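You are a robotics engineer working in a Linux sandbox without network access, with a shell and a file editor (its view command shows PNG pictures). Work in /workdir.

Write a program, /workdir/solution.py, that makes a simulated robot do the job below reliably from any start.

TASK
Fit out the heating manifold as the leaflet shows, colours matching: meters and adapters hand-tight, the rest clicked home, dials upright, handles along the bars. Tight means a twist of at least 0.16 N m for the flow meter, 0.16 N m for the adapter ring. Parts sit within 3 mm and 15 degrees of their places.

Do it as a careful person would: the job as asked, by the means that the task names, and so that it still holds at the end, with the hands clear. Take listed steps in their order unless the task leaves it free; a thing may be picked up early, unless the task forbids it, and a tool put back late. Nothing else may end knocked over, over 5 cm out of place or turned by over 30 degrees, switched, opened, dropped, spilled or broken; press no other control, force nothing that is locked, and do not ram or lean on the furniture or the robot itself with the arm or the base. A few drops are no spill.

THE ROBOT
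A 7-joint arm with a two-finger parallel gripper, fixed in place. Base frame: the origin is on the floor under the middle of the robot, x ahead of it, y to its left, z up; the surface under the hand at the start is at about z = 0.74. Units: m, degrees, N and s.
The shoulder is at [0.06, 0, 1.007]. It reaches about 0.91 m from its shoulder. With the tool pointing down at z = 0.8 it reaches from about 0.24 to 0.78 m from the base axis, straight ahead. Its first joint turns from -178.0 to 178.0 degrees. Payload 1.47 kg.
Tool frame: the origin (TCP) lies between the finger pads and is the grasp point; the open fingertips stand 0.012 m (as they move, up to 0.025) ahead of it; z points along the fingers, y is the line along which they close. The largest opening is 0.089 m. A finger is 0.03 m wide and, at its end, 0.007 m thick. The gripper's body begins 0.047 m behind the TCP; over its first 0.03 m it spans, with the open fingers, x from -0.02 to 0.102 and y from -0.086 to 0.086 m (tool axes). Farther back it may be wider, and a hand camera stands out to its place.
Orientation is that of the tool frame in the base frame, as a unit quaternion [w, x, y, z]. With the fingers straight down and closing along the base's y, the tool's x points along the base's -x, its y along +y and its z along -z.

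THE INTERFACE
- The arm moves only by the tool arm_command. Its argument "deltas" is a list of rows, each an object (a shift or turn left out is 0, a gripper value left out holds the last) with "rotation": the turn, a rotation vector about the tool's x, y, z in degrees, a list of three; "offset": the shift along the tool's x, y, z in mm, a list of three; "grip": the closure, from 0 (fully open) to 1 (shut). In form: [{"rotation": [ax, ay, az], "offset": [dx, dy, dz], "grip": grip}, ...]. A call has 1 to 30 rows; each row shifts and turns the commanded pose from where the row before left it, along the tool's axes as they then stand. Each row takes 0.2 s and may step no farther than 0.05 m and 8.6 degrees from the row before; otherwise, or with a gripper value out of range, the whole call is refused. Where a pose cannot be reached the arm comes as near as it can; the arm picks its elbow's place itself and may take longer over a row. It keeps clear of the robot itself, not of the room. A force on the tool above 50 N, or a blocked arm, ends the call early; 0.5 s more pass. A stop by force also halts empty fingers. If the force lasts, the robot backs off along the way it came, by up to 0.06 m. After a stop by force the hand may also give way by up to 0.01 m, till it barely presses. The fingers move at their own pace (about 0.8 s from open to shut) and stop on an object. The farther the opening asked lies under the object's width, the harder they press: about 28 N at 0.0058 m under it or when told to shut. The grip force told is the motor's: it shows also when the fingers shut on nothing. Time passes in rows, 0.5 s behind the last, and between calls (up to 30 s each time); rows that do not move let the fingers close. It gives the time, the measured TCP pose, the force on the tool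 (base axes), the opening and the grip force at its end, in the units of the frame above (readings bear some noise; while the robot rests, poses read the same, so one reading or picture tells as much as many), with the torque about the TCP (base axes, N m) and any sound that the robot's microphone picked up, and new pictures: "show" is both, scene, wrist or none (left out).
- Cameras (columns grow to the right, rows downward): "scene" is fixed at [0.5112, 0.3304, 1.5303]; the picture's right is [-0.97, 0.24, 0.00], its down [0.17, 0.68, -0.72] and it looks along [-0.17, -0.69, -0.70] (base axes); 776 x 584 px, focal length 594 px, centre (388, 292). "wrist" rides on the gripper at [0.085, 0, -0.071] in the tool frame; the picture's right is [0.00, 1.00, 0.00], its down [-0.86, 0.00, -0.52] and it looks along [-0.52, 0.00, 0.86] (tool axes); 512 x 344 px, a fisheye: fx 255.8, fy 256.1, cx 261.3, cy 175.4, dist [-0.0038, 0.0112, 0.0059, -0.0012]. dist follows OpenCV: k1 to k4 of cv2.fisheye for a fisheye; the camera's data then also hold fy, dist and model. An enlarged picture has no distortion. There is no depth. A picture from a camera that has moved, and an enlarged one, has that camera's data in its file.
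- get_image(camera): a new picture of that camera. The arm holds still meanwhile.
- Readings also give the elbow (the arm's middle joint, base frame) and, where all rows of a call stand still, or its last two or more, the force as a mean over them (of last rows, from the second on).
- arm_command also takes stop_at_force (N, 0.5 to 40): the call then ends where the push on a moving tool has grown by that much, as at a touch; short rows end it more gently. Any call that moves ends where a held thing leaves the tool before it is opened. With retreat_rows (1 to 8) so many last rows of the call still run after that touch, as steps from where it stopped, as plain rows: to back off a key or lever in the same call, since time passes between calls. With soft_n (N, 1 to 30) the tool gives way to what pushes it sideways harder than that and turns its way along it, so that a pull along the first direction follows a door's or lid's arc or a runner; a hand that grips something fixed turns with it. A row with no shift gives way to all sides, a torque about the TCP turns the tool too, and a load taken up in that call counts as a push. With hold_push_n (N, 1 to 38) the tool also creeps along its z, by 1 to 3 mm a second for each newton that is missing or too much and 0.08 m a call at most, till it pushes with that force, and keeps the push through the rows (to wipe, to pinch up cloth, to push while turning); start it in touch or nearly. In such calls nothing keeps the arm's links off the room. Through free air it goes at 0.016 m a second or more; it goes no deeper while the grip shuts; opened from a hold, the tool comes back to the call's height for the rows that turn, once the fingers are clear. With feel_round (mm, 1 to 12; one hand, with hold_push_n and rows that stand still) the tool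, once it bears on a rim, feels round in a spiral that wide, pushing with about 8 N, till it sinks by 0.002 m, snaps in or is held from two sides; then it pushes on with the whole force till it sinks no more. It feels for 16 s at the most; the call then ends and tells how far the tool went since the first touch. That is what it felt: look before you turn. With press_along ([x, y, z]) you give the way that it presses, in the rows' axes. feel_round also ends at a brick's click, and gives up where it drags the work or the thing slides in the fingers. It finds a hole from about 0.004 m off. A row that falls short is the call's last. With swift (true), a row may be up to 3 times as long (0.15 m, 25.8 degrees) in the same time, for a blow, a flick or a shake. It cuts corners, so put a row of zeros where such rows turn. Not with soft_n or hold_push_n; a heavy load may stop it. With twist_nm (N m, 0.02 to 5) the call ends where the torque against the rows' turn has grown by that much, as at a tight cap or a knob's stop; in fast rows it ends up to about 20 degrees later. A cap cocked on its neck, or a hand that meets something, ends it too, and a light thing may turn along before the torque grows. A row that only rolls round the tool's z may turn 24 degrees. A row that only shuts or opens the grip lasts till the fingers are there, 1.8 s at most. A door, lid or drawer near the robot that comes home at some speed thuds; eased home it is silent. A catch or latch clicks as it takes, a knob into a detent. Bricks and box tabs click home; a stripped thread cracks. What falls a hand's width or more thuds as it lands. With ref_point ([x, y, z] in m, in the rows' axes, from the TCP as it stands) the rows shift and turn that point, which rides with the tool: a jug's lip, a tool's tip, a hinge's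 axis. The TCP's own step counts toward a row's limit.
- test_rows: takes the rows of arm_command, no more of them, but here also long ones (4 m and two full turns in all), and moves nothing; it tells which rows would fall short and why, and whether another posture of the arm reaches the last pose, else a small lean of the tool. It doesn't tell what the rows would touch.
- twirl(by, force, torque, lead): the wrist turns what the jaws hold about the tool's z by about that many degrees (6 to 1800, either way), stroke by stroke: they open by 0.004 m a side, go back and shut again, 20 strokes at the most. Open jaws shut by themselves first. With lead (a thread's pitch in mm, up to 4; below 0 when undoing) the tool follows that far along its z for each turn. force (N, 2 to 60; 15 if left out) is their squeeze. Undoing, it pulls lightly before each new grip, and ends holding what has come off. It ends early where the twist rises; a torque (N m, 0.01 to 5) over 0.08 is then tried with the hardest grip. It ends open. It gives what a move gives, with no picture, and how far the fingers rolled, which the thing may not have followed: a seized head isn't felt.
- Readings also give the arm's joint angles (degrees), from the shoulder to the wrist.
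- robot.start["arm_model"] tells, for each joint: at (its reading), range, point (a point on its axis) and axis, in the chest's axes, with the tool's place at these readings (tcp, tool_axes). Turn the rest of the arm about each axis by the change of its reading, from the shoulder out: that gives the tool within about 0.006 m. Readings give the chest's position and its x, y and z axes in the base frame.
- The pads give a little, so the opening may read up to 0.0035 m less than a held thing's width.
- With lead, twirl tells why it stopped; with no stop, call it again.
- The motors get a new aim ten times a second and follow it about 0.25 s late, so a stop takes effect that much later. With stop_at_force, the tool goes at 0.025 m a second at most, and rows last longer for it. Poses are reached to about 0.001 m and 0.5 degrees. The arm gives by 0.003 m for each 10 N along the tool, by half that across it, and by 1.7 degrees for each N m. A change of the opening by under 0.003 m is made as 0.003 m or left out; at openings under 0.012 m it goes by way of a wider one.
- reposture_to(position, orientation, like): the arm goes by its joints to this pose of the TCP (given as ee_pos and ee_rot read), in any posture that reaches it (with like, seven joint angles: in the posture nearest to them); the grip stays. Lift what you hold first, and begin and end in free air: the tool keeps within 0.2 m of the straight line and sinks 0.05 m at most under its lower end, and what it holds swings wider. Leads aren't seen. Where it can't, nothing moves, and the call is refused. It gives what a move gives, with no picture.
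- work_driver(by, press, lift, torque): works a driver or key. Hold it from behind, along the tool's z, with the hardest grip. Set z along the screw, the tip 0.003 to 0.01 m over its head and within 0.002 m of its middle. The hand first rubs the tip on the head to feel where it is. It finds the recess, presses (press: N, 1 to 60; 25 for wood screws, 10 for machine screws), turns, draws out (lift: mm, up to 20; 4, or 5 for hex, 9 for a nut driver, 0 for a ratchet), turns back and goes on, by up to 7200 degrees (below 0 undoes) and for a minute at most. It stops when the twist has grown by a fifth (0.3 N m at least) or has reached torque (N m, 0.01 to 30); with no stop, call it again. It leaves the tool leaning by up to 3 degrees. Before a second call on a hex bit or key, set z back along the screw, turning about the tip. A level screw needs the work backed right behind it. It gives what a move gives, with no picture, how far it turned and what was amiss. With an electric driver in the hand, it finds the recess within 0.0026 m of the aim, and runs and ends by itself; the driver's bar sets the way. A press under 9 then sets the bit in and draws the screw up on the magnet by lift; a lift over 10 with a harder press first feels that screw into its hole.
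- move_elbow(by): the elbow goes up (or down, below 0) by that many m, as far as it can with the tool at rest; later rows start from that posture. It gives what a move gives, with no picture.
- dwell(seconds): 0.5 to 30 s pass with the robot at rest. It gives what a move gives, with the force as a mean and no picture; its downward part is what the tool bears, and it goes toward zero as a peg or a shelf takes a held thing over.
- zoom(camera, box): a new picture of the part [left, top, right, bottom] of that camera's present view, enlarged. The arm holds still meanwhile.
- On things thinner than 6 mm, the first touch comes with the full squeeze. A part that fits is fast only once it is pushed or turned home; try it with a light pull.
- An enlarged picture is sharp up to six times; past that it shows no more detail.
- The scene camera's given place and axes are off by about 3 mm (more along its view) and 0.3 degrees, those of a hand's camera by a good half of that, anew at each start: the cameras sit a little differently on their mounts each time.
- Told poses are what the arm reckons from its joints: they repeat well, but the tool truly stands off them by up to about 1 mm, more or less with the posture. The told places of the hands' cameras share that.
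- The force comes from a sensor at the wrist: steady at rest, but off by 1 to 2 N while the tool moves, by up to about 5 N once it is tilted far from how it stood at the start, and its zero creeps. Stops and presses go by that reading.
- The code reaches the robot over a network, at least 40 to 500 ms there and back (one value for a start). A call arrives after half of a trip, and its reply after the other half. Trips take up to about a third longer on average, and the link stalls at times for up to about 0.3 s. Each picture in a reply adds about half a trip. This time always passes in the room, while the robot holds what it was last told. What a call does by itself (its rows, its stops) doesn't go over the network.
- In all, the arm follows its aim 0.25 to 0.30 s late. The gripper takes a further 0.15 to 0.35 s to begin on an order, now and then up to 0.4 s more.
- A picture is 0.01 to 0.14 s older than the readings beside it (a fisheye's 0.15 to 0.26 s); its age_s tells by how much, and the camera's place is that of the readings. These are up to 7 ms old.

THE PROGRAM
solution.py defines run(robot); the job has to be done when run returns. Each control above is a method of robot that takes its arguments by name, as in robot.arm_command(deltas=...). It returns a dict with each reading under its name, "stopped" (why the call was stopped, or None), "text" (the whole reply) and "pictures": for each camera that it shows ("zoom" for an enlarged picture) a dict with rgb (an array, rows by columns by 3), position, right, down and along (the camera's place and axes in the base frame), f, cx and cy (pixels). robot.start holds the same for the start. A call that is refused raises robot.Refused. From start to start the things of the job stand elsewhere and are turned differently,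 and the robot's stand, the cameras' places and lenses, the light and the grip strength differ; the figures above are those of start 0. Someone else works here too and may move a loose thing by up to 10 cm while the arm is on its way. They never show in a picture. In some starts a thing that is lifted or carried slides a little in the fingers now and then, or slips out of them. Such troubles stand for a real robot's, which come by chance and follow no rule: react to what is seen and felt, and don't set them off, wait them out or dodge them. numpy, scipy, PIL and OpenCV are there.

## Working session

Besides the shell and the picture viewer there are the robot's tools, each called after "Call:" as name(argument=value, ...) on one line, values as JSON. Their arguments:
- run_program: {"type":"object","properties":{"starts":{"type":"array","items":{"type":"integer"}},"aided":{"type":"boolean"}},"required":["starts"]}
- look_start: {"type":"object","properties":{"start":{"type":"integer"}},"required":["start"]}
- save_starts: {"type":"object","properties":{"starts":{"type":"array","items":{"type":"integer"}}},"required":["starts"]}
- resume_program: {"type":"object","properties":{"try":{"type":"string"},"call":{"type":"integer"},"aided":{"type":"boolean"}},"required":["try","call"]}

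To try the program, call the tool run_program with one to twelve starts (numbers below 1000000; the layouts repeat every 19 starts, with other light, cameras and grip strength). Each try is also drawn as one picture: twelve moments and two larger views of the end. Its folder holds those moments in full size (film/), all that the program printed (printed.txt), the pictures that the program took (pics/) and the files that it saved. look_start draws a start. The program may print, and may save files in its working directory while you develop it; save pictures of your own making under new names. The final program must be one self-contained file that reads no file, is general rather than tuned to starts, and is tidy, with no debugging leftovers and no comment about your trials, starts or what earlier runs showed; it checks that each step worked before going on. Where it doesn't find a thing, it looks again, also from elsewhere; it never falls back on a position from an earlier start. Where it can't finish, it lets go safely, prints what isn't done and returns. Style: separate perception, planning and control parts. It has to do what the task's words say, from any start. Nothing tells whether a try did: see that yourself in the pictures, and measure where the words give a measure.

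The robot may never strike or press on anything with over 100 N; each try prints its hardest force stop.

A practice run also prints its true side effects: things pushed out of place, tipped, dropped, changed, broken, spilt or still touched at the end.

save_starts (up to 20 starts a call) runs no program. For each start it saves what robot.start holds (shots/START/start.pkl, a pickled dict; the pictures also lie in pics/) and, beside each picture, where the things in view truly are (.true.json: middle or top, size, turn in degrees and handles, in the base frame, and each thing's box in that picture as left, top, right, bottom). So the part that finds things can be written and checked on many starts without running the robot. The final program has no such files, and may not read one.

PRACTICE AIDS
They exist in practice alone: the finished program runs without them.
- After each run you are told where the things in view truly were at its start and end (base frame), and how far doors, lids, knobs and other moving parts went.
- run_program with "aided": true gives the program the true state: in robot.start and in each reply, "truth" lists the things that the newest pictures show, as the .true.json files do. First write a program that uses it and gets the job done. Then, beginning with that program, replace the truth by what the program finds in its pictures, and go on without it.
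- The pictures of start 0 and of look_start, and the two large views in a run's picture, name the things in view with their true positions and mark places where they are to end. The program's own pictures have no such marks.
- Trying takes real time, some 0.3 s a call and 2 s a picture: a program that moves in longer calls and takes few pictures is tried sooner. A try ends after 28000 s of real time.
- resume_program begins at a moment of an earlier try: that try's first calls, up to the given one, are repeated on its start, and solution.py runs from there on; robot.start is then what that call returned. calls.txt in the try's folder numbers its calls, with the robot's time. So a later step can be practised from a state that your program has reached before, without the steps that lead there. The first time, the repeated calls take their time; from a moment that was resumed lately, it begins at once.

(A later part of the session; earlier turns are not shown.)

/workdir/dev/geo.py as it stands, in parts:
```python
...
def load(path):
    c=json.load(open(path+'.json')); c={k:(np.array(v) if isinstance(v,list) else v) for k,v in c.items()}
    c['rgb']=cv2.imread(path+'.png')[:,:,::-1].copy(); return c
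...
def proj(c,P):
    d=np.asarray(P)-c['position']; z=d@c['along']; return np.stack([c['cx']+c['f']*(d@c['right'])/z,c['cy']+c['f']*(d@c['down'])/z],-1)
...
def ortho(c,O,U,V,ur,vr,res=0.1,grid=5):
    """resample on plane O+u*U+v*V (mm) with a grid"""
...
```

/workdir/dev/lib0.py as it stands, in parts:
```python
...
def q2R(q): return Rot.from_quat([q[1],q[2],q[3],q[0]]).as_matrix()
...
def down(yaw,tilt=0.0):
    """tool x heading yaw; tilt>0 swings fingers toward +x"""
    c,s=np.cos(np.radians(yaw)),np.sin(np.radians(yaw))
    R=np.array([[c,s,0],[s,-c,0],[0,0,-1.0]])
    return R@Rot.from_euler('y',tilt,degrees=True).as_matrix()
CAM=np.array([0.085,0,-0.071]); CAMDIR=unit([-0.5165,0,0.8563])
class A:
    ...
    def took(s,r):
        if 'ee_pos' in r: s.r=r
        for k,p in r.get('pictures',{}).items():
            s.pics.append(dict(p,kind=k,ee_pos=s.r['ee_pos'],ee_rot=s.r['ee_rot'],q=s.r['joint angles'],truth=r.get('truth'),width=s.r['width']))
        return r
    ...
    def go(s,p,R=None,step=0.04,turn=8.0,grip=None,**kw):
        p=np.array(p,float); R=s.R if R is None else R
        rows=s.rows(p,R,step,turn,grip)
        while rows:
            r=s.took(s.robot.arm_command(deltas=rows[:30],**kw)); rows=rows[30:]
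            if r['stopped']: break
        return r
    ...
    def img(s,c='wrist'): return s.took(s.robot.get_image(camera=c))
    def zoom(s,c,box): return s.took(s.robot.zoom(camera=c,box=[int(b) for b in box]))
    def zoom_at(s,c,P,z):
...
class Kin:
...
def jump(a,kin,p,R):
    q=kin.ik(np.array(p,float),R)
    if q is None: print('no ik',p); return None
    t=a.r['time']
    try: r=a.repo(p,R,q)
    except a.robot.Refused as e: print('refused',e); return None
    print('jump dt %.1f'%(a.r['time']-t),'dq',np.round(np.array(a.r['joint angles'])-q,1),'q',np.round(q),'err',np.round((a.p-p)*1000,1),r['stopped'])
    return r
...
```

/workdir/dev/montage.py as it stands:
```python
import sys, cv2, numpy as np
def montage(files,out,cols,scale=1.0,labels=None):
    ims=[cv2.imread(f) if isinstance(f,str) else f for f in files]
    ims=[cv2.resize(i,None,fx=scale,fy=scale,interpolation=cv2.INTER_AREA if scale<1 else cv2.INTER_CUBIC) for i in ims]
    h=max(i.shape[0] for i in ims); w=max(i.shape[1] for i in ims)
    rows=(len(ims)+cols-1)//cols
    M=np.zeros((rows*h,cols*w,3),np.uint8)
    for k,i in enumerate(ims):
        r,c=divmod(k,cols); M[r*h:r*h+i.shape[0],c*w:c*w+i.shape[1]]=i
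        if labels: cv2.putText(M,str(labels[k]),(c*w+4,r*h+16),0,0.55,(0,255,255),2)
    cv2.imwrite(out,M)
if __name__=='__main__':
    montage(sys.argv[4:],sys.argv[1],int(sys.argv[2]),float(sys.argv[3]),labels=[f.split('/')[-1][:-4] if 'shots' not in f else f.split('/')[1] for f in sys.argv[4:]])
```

View /workdir/view/m.png

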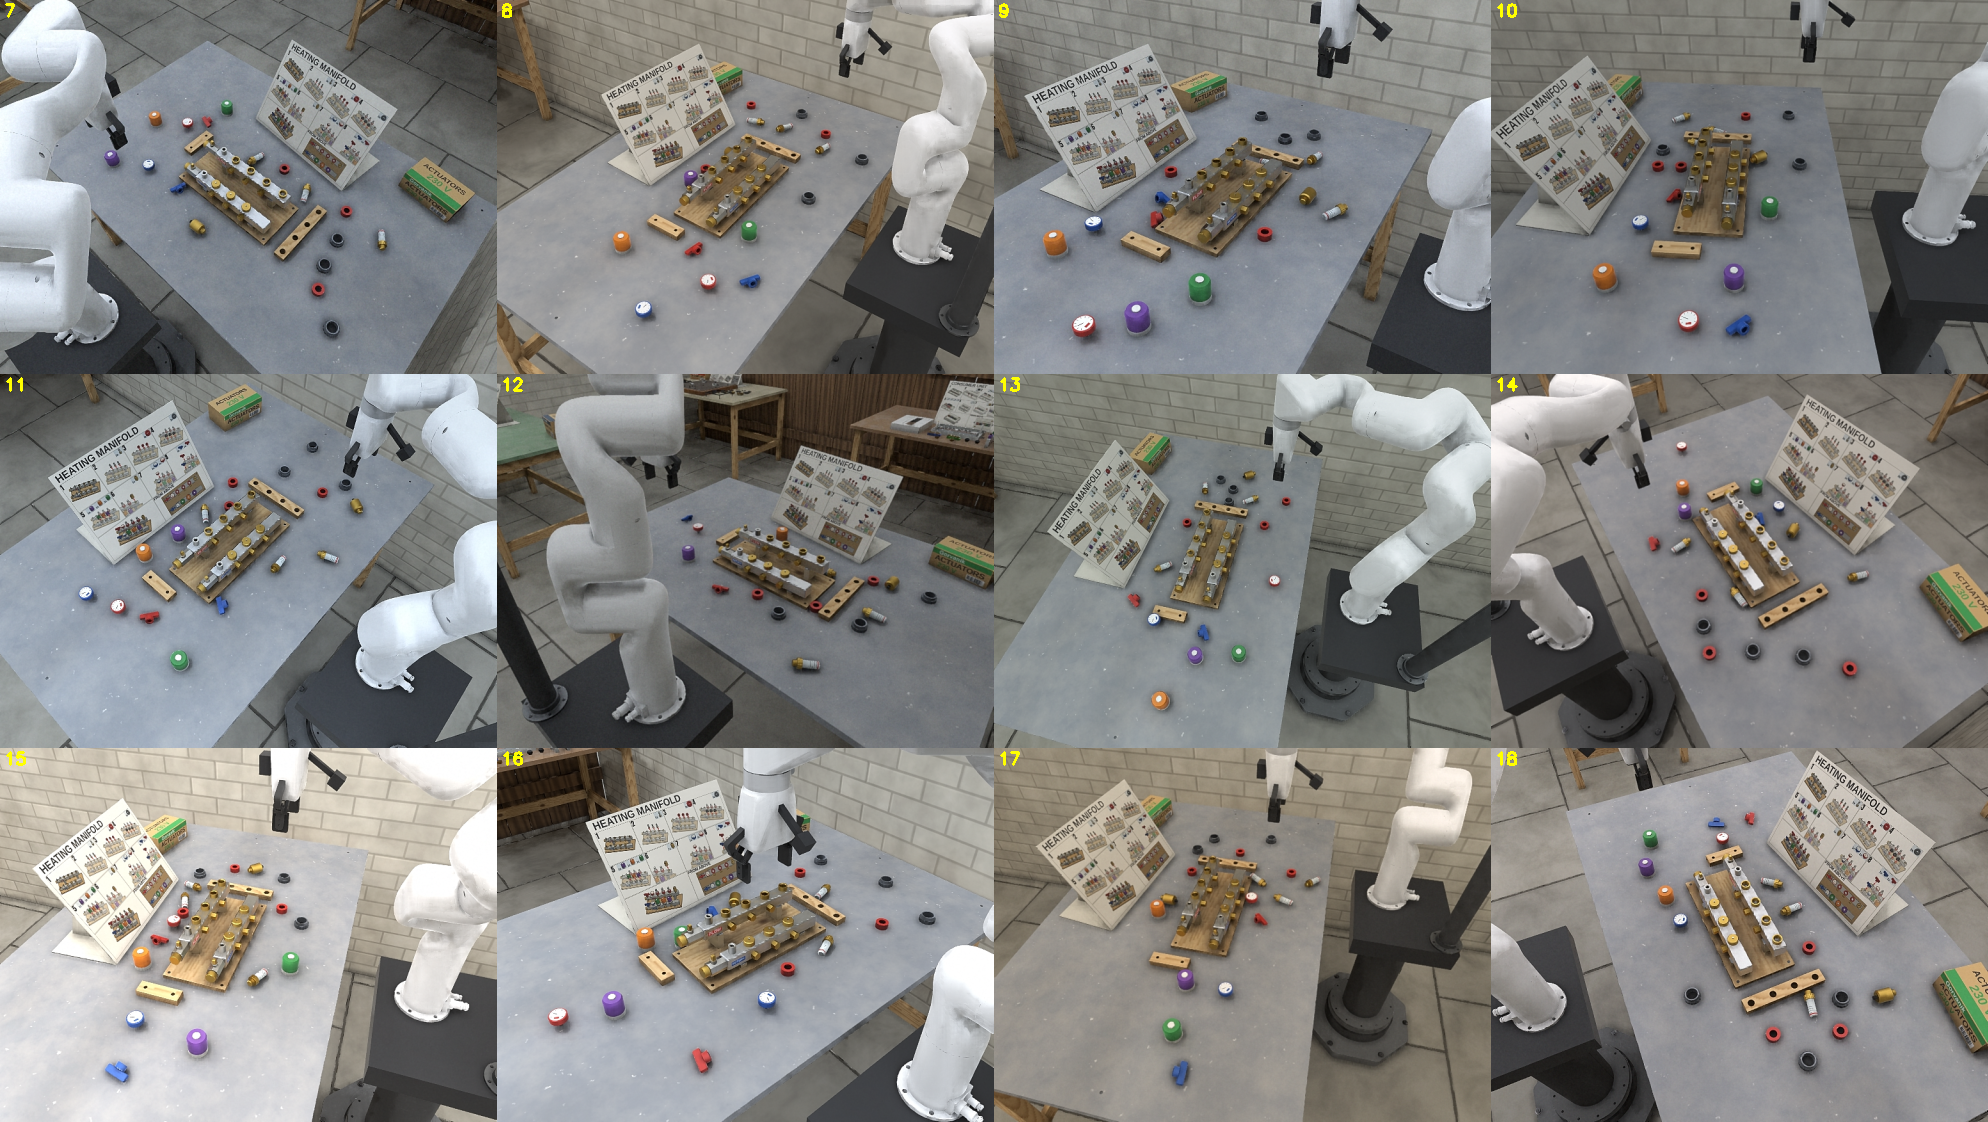

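```bash
cd /workdir; python3 dev/montage.py view/m.png 3 1.0 runs/003_start0/pics/032_zoom.png runs/003_start0/pics/035_zoom.png runs/003_start0/pics/039_zoom.png runs/003_start0/pics/005_wrist.png runs/003_start0/pics/006_zoom.png runs/003_start0/pics/030_zoom.png;  cat dev/e2.py; python3 - <<'E'
import json,glob,pickle
for i in range(19):
    T=json.load(open(f'shots/{i}/pics/000_scene.true.json'))['things']
    d=pickle.load(open(f'shots/{i}/start.pkl','rb'))
    print(i,sorted(set(t['foot_top_z'][0] for t in T if t['tilt']==0)),d['ee_pos'],d['joint angles'],d['chest position'],round(d['pictures']['wrist']['f'],1),round(d['pictures']['wrist']['cx'],1),round(d['pictures']['wrist']['cy'],1))
print(d['pictures']['wrist'].keys(), d.keys())
E
```

```text
def run(robot):
    a=A(robot); t0=time.time(); kin=Kin(robot.start)
    def view(C,yaw,tilt,dist,z=(3,)):
        C=np.array(C); R=down(yaw,tilt); p=C-R@CAMDIR*dist-R@CAM
        if a.p[2]<1.0: a.go([*a.p[:2],1.0])
        if jump(a,kin,[p[0],p[1],max(p[2],1.0)],R) is None: return
        if p[2]<1.0: a.go(p,R)
        for k in z: a.zoom_at('wrist',C,k)
    view([0.236,-0.529,0.752],-47,31,0.22,(3,))
    print(a.r['text'])
    view([0.567,-0.453,0.756],-47,31,0.24,(3,))
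    view([0.432,-0.259,0.749],-47,31,0.2,(3,))
    view([0.432,-0.259,0.749],-130,31,0.2,(3,))
    view([0.591,-0.081,0.756],0,31,0.18,(3,))
    view([0.216,-0.391,0.749],-60,31,0.18,(3,))
    view([0.152,-0.425,0.748],-60,31,0.18,(3,))
    for C in ([0.591,-0.081,0.756],[0.463,-0.036,0.765],[0.216,-0.391,0.749],[0.152,-0.425,0.748],[0.432,-0.259,0.749]):
        view(C,100 if C[0]>0.4 and C[1]>-0.2 else -150,-30,0.2,(3,))
    a.zoom('wrist',[0,0,100,100]); a.zoom('wrist',[0,0,512,344]); a.zoom('wrist',[56,0,456,344]);a.zoom('wrist',[240,150,280,190])
    for p in a.pics[-4:]: print({k:(v if k!='rgb' else v.shape) for k,v in p.items() if k not in('truth',)})
    a.save(); print('real',time.time()-t0)
0 [0.74] [0.1602, -0.504, 1.0947] [-77.5, 7.5, -1.4, 86.9, 0.2, 85.6, 101.0] [0.0001, 0.0001, 1.0071] 255.8 261.3 175.4
1 [0.74] [0.396, -0.0243, 1.0828] [-83.2, -54.0, 46.9, 120.7, 36.9, 100.1, 136.4] [-0.0001, -0.0, 1.0069] 255.8 261.3 175.4
2 [0.74] [0.3616, 0.1501, 1.1124] [67.5, -31.8, -28.8, 117.8, -14.7, 90.6, -137.7] [-0.0001, -0.0002, 1.0069] 255.8 261.3 175.4
3 [0.74] [0.4376, -0.2646, 1.0616] [-37.6, -3.5, 2.5, 105.3, 0.1, 78.3, 144.8] [0.0001, -0.0, 1.0071] 255.8 261.3 175.4
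4 [0.74] [0.4133, -0.2838, 1.0675] [-35.2, -5.2, -3.4, 106.1, -0.3, 79.0, 141.6] [0.0001, -0.0002, 1.0071] 255.8 261.3 175.4
5 [0.74] [0.3922, -0.1619, 1.067] [-34.5, -21.4, 7.0, 121.6, 2.6, 79.7, 151.6] [-0.0, 0.0001, 1.0069] 255.8 261.3 175.4
6 [0.74] [0.3553, 0.0746, 1.1061] [64.0, -41.8, -31.4, 122.9, -20.4, 94.2, -142.1] [-0.0003, -0.0001, 1.007] 255.8 261.3 175.4
7 [0.74] [0.3385, 0.1293, 1.1314] [66.3, -36.8, -26.3, 117.9, -15.5, 95.8, -136.8] [-0.0001, -0.0002, 1.0071] 255.8 261.3 175.4
8 [0.74] [0.4376, -0.3061, 1.0305] [-35.2, 1.3, -3.9, 104.9, 0.1, 73.7, 140.9] [-0.0, -0.0001, 1.0069] 255.8 261.3 175.4
9 [0.74] [0.4191, -0.1624, 1.0732] [-40.7, -17.0, 13.9, 116.4, 4.1, 80.2, 151.9] [0.0001, -0.0001, 1.0072] 255.8 261.3 175.4
10 [0.74] [0.364, -0.3463, 1.0366] [-47.2, -3.5, -1.5, 109.4, -0.1, 74.2, 131.3] [-0.0, -0.0, 1.007] 255.8 261.3 175.4
11 [0.74] [0.381, -0.2632, 1.0608] [-36.2, -12.6, -2.7, 114.8, -0.6, 77.7, 141.2] [0.0001, -0.0, 1.0069] 255.8 261.3 175.4
12 [0.74] [0.4063, 0.3469, 1.0466] [43.5, 2.0, 1.6, 101.5, -0.1, 76.5, -134.9] [-0.0, -0.0, 1.0069] 255.8 261.3 175.4
13 [0.74] [0.3964, -0.2508, 1.0512] [-39.1, -11.6, 2.2, 115.5, 0.5, 76.1, 142.8] [0.0, 0.0001, 1.0069] 255.8 261.3 175.4
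14 [0.74] [0.3771, 0.152, 1.0333] [62.6, -29.4, -29.8, 129.6, -14.5, 76.9, -140.5] [0.0002, 0.0001, 1.0069] 255.8 261.3 175.4
15 [0.74] [0.4238, -0.045, 1.1319] [-88.2, -43.9, 49.5, 107.5, 32.6, 102.3, 139.7] [0.0, 0.0002, 1.0071] 255.8 261.3 175.4
16 [0.74] [0.4418, 0.0819, 1.0634] [87.2, -38.2, -54.9, 116.8, -30.4, 87.9, -139.8] [0.0001, -0.0001, 1.007] 255.8 261.3 175.4
17 [0.74] [0.4324, 0.0937, 1.0582] [87.7, -39.1, -53.7, 118.7, -30.7, 87.4, -137.2] [0.0001, -0.0001, 1.0068] 255.8 261.3 175.4
18 [0.74] [0.4572, 0.2672, 1.1043] [33.5, 0.4, 0.4, 93.9, 0.0, 85.6, -146.2] [0.0001, 0.0, 1.007] 255.8 261.3 175.4
dict_keys(['position', 'right', 'down', 'along', 'f', 'cx', 'cy', 'fy', 'dist', 'model', 'age_s', 'rgb']) dict_keys(['stopped', 'text', 'time', 'ee_pos', 'ee_rot', 'wrist_force', 'moment', 'width', 'finger_force', 'joint angles', 'elbow', 'chest position', 'chest axes', 'pictures', 'arm_model'])
```

View /workdir/view/m.png

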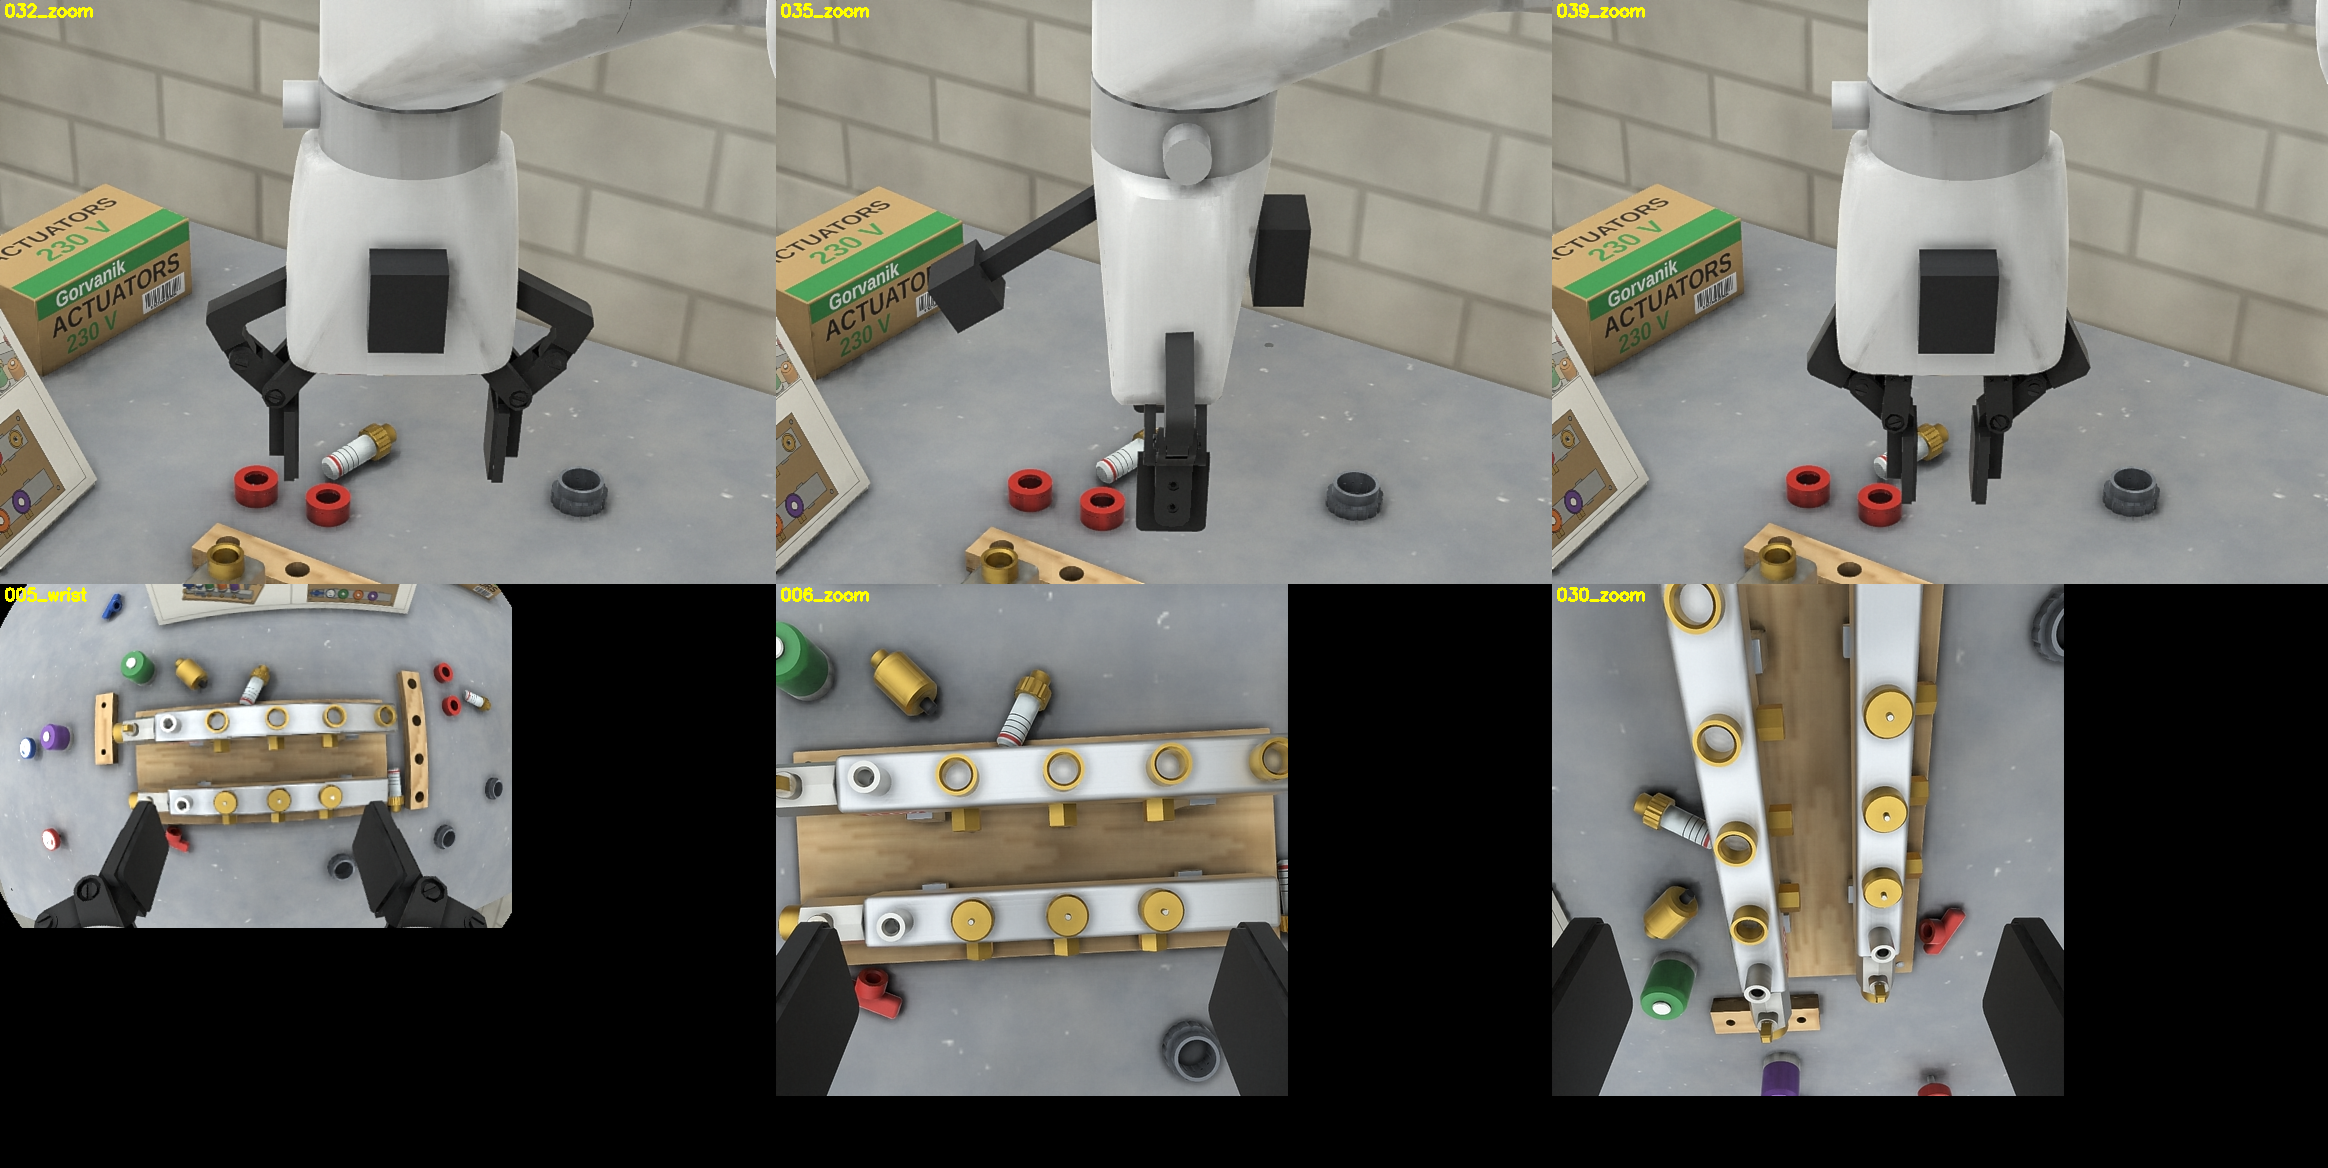

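```bash
cd /workdir; cat > /tmp/g.py <<'E'
import sys; sys.path.insert(0,'dev')
from geo import *; from lib0 import q2R; from montage import montage
P=pickle.load(open('runs/003_start0/pics.pkl','rb'))
S=[p for p in P if p['kind']=='zoom' and p['rgb'].shape[1]==776]
out=[]
for p in S:
    c={k:(np.array(v) if isinstance(v,list) else v) for k,v in p.items() if k!='truth'}
    R=q2R(p['ee_rot']); v=R.T@c['along']; print(p['ee_pos'],p['width'],v)
    U=R[:,1] if abs(v[0])>abs(v[1]) else R[:,0]
    out.append(ortho(c,p['ee_pos'],U,-R[:,2],(-110,110),(-40,180),res=0.3,grid=10))
montage(out,'view/m.png',3)
E
python3 /tmp/g.py
```

```text
[0.3004, -0.3493, 1.0495] 0.0889 [0.7175 0.0051 0.6965]
[0.2993, -0.3509, 1.0502] 0.0889 [0.0043 0.7165 0.6976]
[0.3005, -0.3496, 1.0495] 0.0263 [0.7171 0.0011 0.697 ]
```

View /workdir/view/m.png

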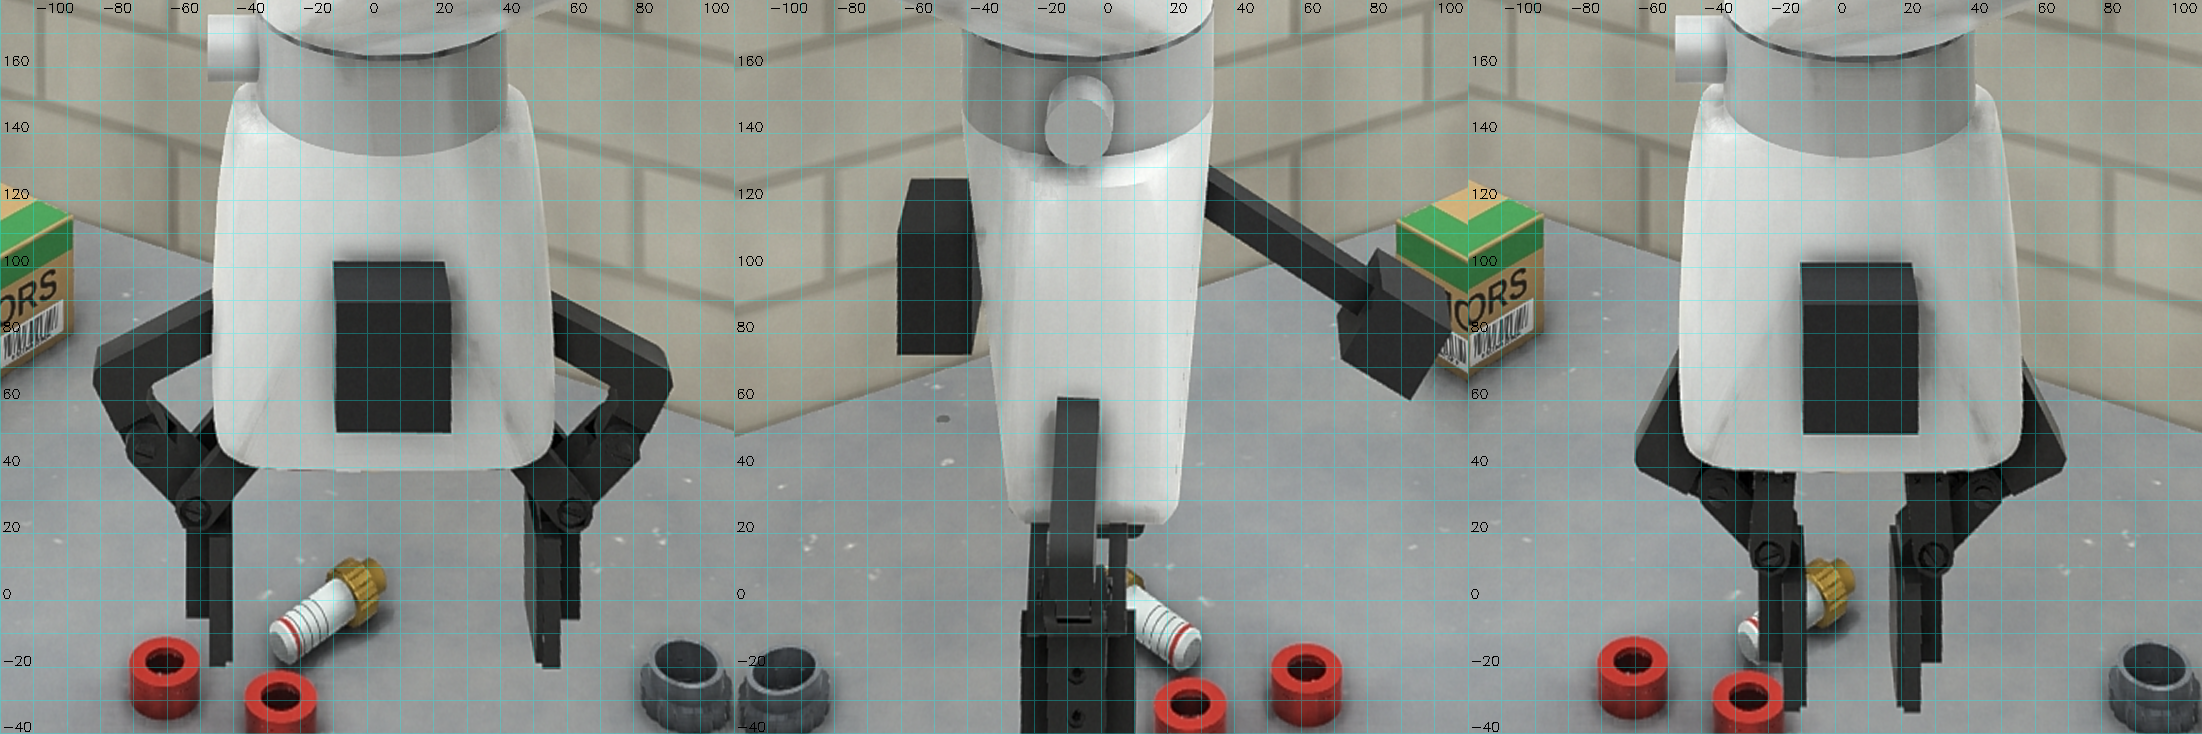

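```bash
cd /workdir; mkdir -p src; cat > dev/coarse.py <<'E'
import sys; sys.path.insert(0,'dev')
import numpy as np, cv2, pickle, time
from montage import montage
from geo import proj
def cam(p): return {k:(np.array(v) if isinstance(v,list) else v) for k,v in p.items()}
def rect(c,img,z,xs,ys):
    P=np.stack(np.broadcast_arrays(xs[None,:],ys[:,None],z),-1)
    uv=proj(c,P).astype(np.float32); uv[((P-c['position'])@c['along'])<0.05]=-9
    return cv2.remap(img,uv[...,0],uv[...,1],cv2.INTER_LINEAR,borderValue=0)
def find(c):
    res=0.004; xs=np.arange(-0.3,1.2,res); ys=np.arange(-1.0,1.0,res)
    rgb=c['rgb'].astype(np.float32)+4
    top=rect(c,rgb,0.74,xs,ys); X,Y=np.meshgrid(xs,ys); r=np.hypot(X,Y)
    ref=np.median(top[(top[...,0]>0)&(r>0.35)&(r<0.85)&(X>0.15)],0)
    n=rgb/ref; y=(n[...,0]-n[...,2])/n.sum(2); g=(n[...,1]-n[...,2])/(n[...,0]-n[...,2]+1e-3)
    warm=(np.clip(y/0.15,0,1)*(g>0.3)*(g<0.95)).astype(np.float32); brass=(np.clip((y-0.27)/0.1,0,1)*(g>0.45)*(g<0.95)).astype(np.float32)
    k=np.arange(-75,76)*res*1000; U,V=np.meshgrid(k,k)
    L=[rect(c,warm,0.752,xs,ys),rect(c,brass,0.74+0.092,xs,ys),rect(c,brass,0.74+0.061,xs,ys)]
    best=[]
    for yaw in np.arange(0,360,3):
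        cs,sn=np.cos(np.radians(yaw)),np.sin(np.radians(yaw)); x=cs*U+sn*V; y=-sn*U+cs*V
        d=np.maximum(abs(x+17)-183,abs(y)-83)
        T=[(d<0)/(d<0).sum()-((d>5)&(d<30))/((d>5)&(d<30)).sum()]
        for px,py in (((-62,0,62,124),45),((-62,0,62),-45)):
            d=np.min([np.hypot(x-a,y-py) for a in px],0); T.append(0.4*((d<12)/(d<12).sum()-((d>18)&(d<28))/((d>18)&(d<28)).sum()))
        S=sum(cv2.filter2D(l,-1,t.astype(np.float32),borderType=cv2.BORDER_CONSTANT) for l,t in zip(L,T))
        i,j=np.unravel_index(S.argmax(),S.shape); best.append((S[i,j],xs[j],ys[i],yaw))
    best.sort(reverse=True); b=best[0]; alt=[a for a in best if abs((a[3]-b[3]+180)%360-180)>20][0]
    return b,alt[0],ref
if __name__=='__main__':
    out=[]
    for i in range(19):
        c=cam(pickle.load(open(f'shots/{i}/start.pkl','rb'))['pictures']['scene']); t=time.time()
        b,alt,ref=find(c); s,x,y,yaw=b; cs,sn=np.cos(np.radians(yaw)),np.sin(np.radians(yaw))
        print(i,np.round(b,3),round(alt,2),ref,'base',np.round([-cs*x-sn*y,sn*x-cs*y],3),round(time.time()-t,1))
        from geo import ortho
        out.append(ortho(c,[x,y,0.745],[cs,sn,0],[-sn,cs,0],(-620,660),(-380,560),res=3,grid=100))
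    montage(out,'view/m.png',5,labels=list(range(19)))
E
python3 dev/coarse.py
```

```text
0 [  0.787   0.396  -0.436 225.   ] 0.62 [153.6299 154.25   152.6865] base [-0.028 -0.588] 2.5
1 [  0.838   0.6    -0.032 270.   ] 0.71 [135.7021 136.5908 140.7246] base [-0.032 -0.6  ] 2.5
2 [  0.927   0.588   0.024 270.   ] 0.76 [145.3652 144.4805 144.0557] base [ 0.024 -0.588] 2.5
3 [  0.872   0.632   0.024 270.   ] 0.73 [129.4688 135.1289 140.9902] base [ 0.024 -0.632] 2.5
4 [  0.911   0.596  -0.032 270.   ] 0.67 [136.02   141.375  145.8438] base [-0.032 -0.596] 2.6
5 [  0.916   0.592   0.068 270.   ] 0.74 [157.7109 151.0742 146.125 ] base [ 0.068 -0.592] 2.7
6 [  1.031   0.592  -0.132 270.   ] 0.86 [127.7715 126.4883 132.875 ] base [-0.132 -0.592] 2.7
7 [  0.77    0.588  -0.036 270.   ] 0.6 [131.4961 138.373  147.2227] base [-0.036 -0.588] 2.5
8 [  0.893   0.592   0.064 270.   ] 0.67 [145.7744 145.     144.6406] base [ 0.064 -0.592] 2.7
9 [  0.902   0.588  -0.028 270.   ] 0.63 [132.2812 137.5938 144.9219] base [-0.028 -0.588] 2.7
10 [  0.965   0.592  -0.124 270.   ] 0.77 [117.     119.8174 123.4375] base [-0.124 -0.592] 2.7
11 [  0.781   0.588  -0.02  270.   ] 0.63 [138.4062 146.4004 156.1562] base [-0.02  -0.588] 2.9
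12 [  0.678   0.584   0.068 270.   ] 0.49 [118.0938 120.4746 122.8672] base [ 0.068 -0.584] 2.7
13 [  0.837   0.596  -0.076 270.   ] 0.75 [128.4375 133.7617 134.1523] base [-0.076 -0.596] 2.6
14 [  0.717   0.584  -0.032 270.   ] 0.62 [136.7397 134.5371 134.666 ] base [-0.032 -0.584] 2.6
15 [  0.858   0.6    -0.088 270.   ] 0.67 [201.0156 198.4082 195.9404] base [-0.088 -0.6  ] 2.7
16 [  0.815   0.584  -0.028 270.   ] 0.55 [163.1284 166.7402 172.2524] base [-0.028 -0.584] 2.7
17 [  0.939   0.592   0.176 270.   ] 0.74 [143.9238 138.0552 128.    ] base [ 0.176 -0.592] 2.7
18 [  0.809   0.592   0.02  270.   ] 0.72 [152.6406 150.25   151.4443] base [ 0.02  -0.592] 2.6
```

View /workdir/view/m.png

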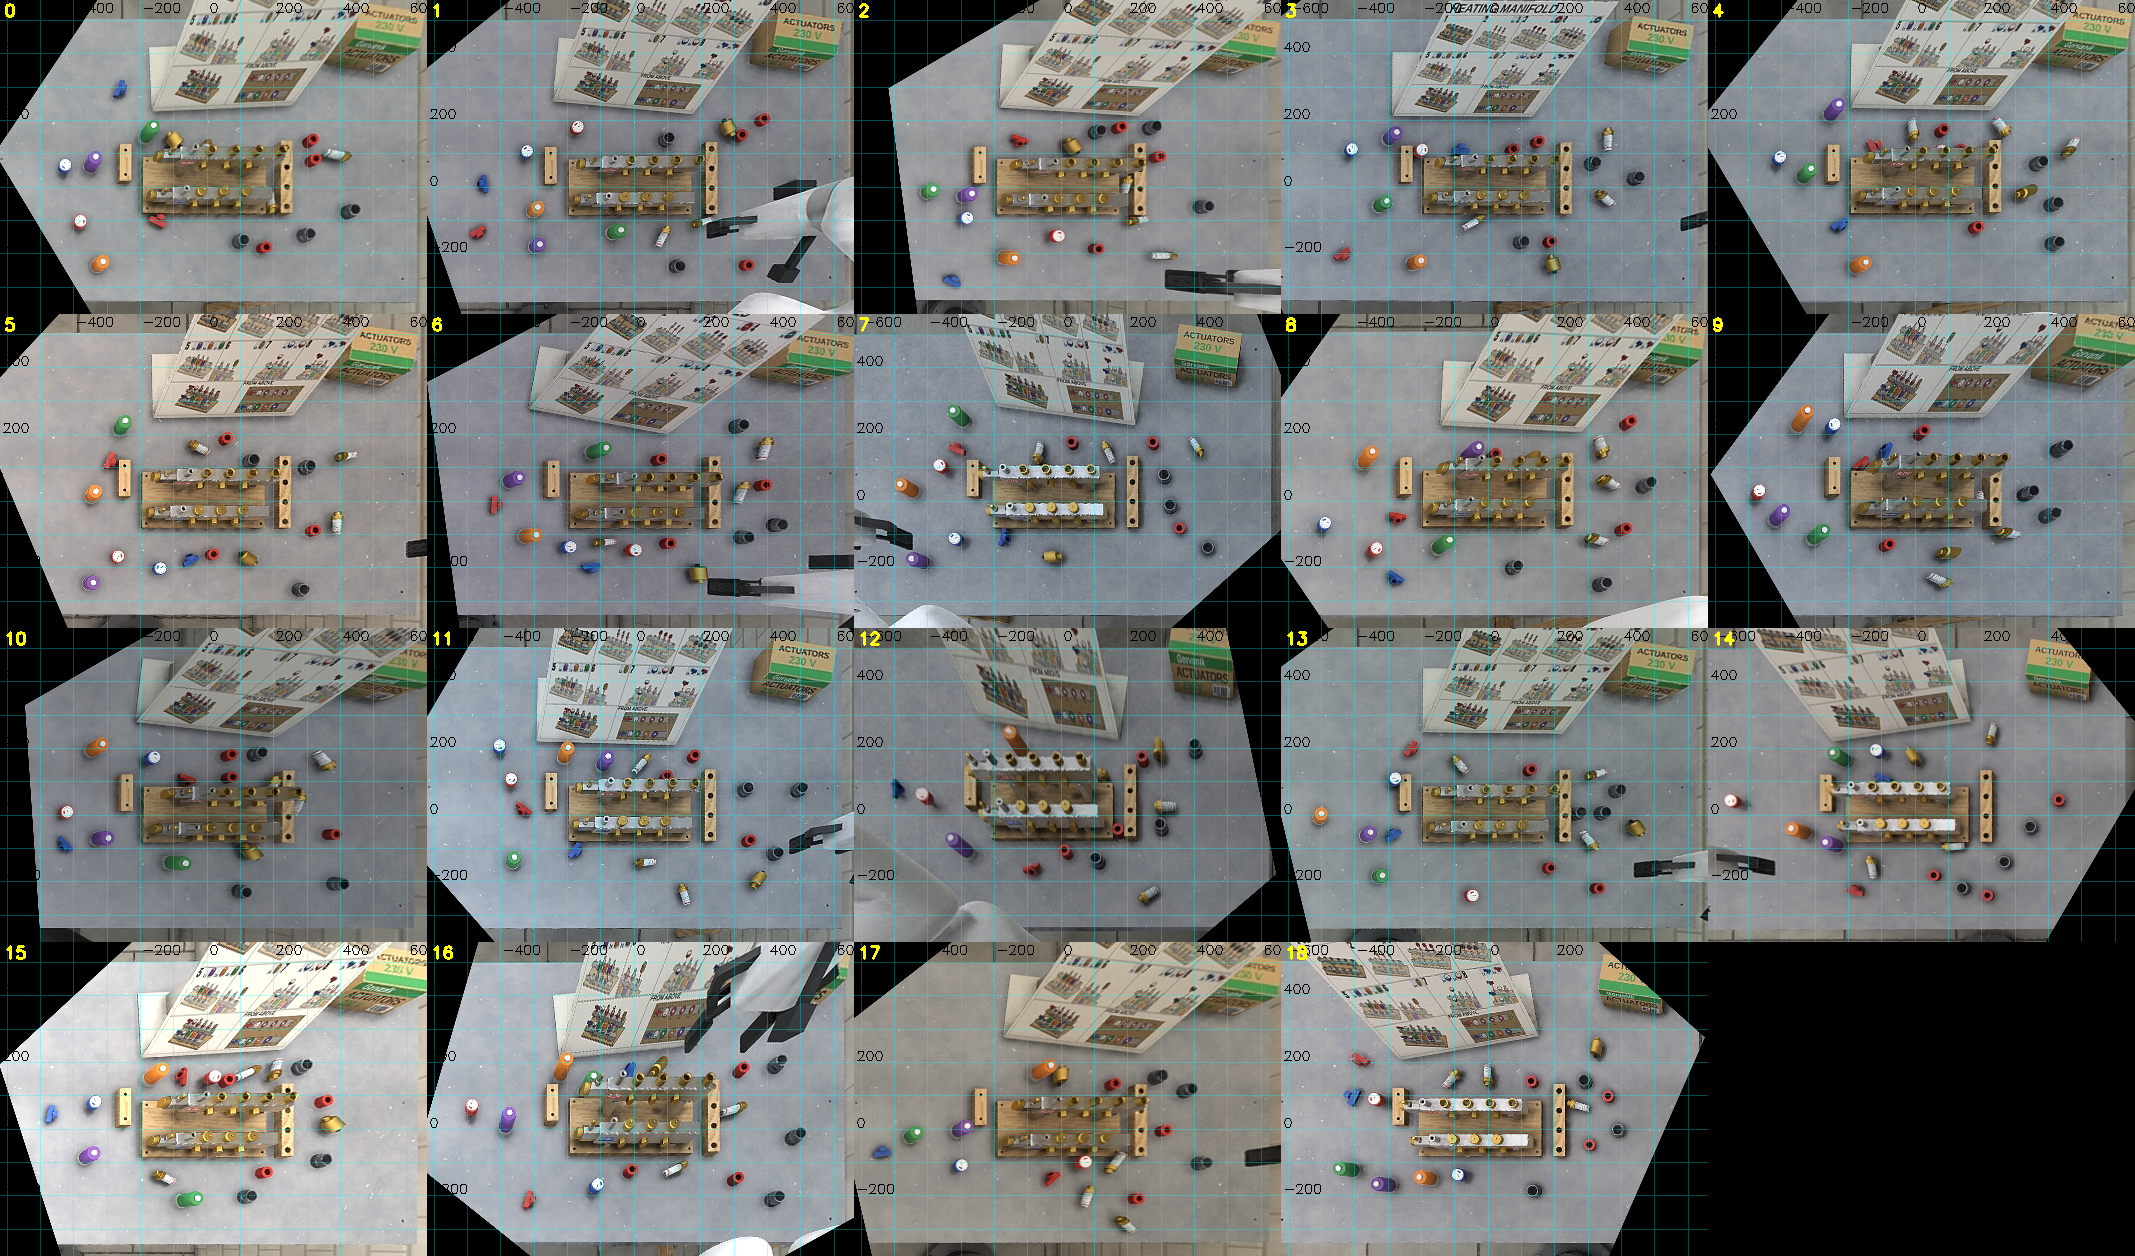

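```bash
cd /workdir; cat > dev/survey.py <<'E'
import cv2
def proj(c,P):
    d=np.asarray(P)-c['position']; z=d@c['along']; return np.stack([c['cx']+c['f']*(d@c['right'])/z,c['cy']+c['f']*(d@c['down'])/z],-1)
def run(robot):
    a=A(robot); t0=time.time(); kin=Kin(robot.start)
    a.took(robot.start)
    (s,x,y,yaw),alt,ref=find(cam(robot.start['pictures']['scene']))
    M=Rot.from_euler('z',yaw,degrees=True).as_matrix(); O=np.array([x,y,0.74])
    W=lambda *p: O+M@np.array(p)/1000
    def fly(p,R):
        if jump(a,kin,p,R) is None: a.go(p,R)
    def view(C,h,tilt):
        R=down(yaw+90+h,tilt); fly(W(*C)-R@CAM,R)
    for X in (-330,0,330):
        view((X,30,430),0,31); a.img(); a.zoom('wrist',[133,40,389,296])
    view((30,70,330),0,70); a.img(); a.zoom_at('wrist',W(30,290,70),2); a.zoom_at('wrist',W(110,270,50),4)
    for h in (-150,-90,0,90):
        fly(W(-20,0,200),down(yaw+90+h)); a.zoom_at('wrist',W(-10,0,80),2)
    view((-60,20,270),0,31); a.zoom_at('wrist',W(-60,0,80),2)
    pickle.dump(dict(pics=a.pics,coarse=(x,y,yaw)),open('pics.pkl','wb')); print('real',time.time()-t0,t0,a.r['time'])
E
(cat dev/lib0.py; sed -n '/^def cam/,/^if __name__/p' dev/coarse.py | grep -v '^if __name__'; cat dev/survey.py) > solution.py
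```

```text
(no output)
```

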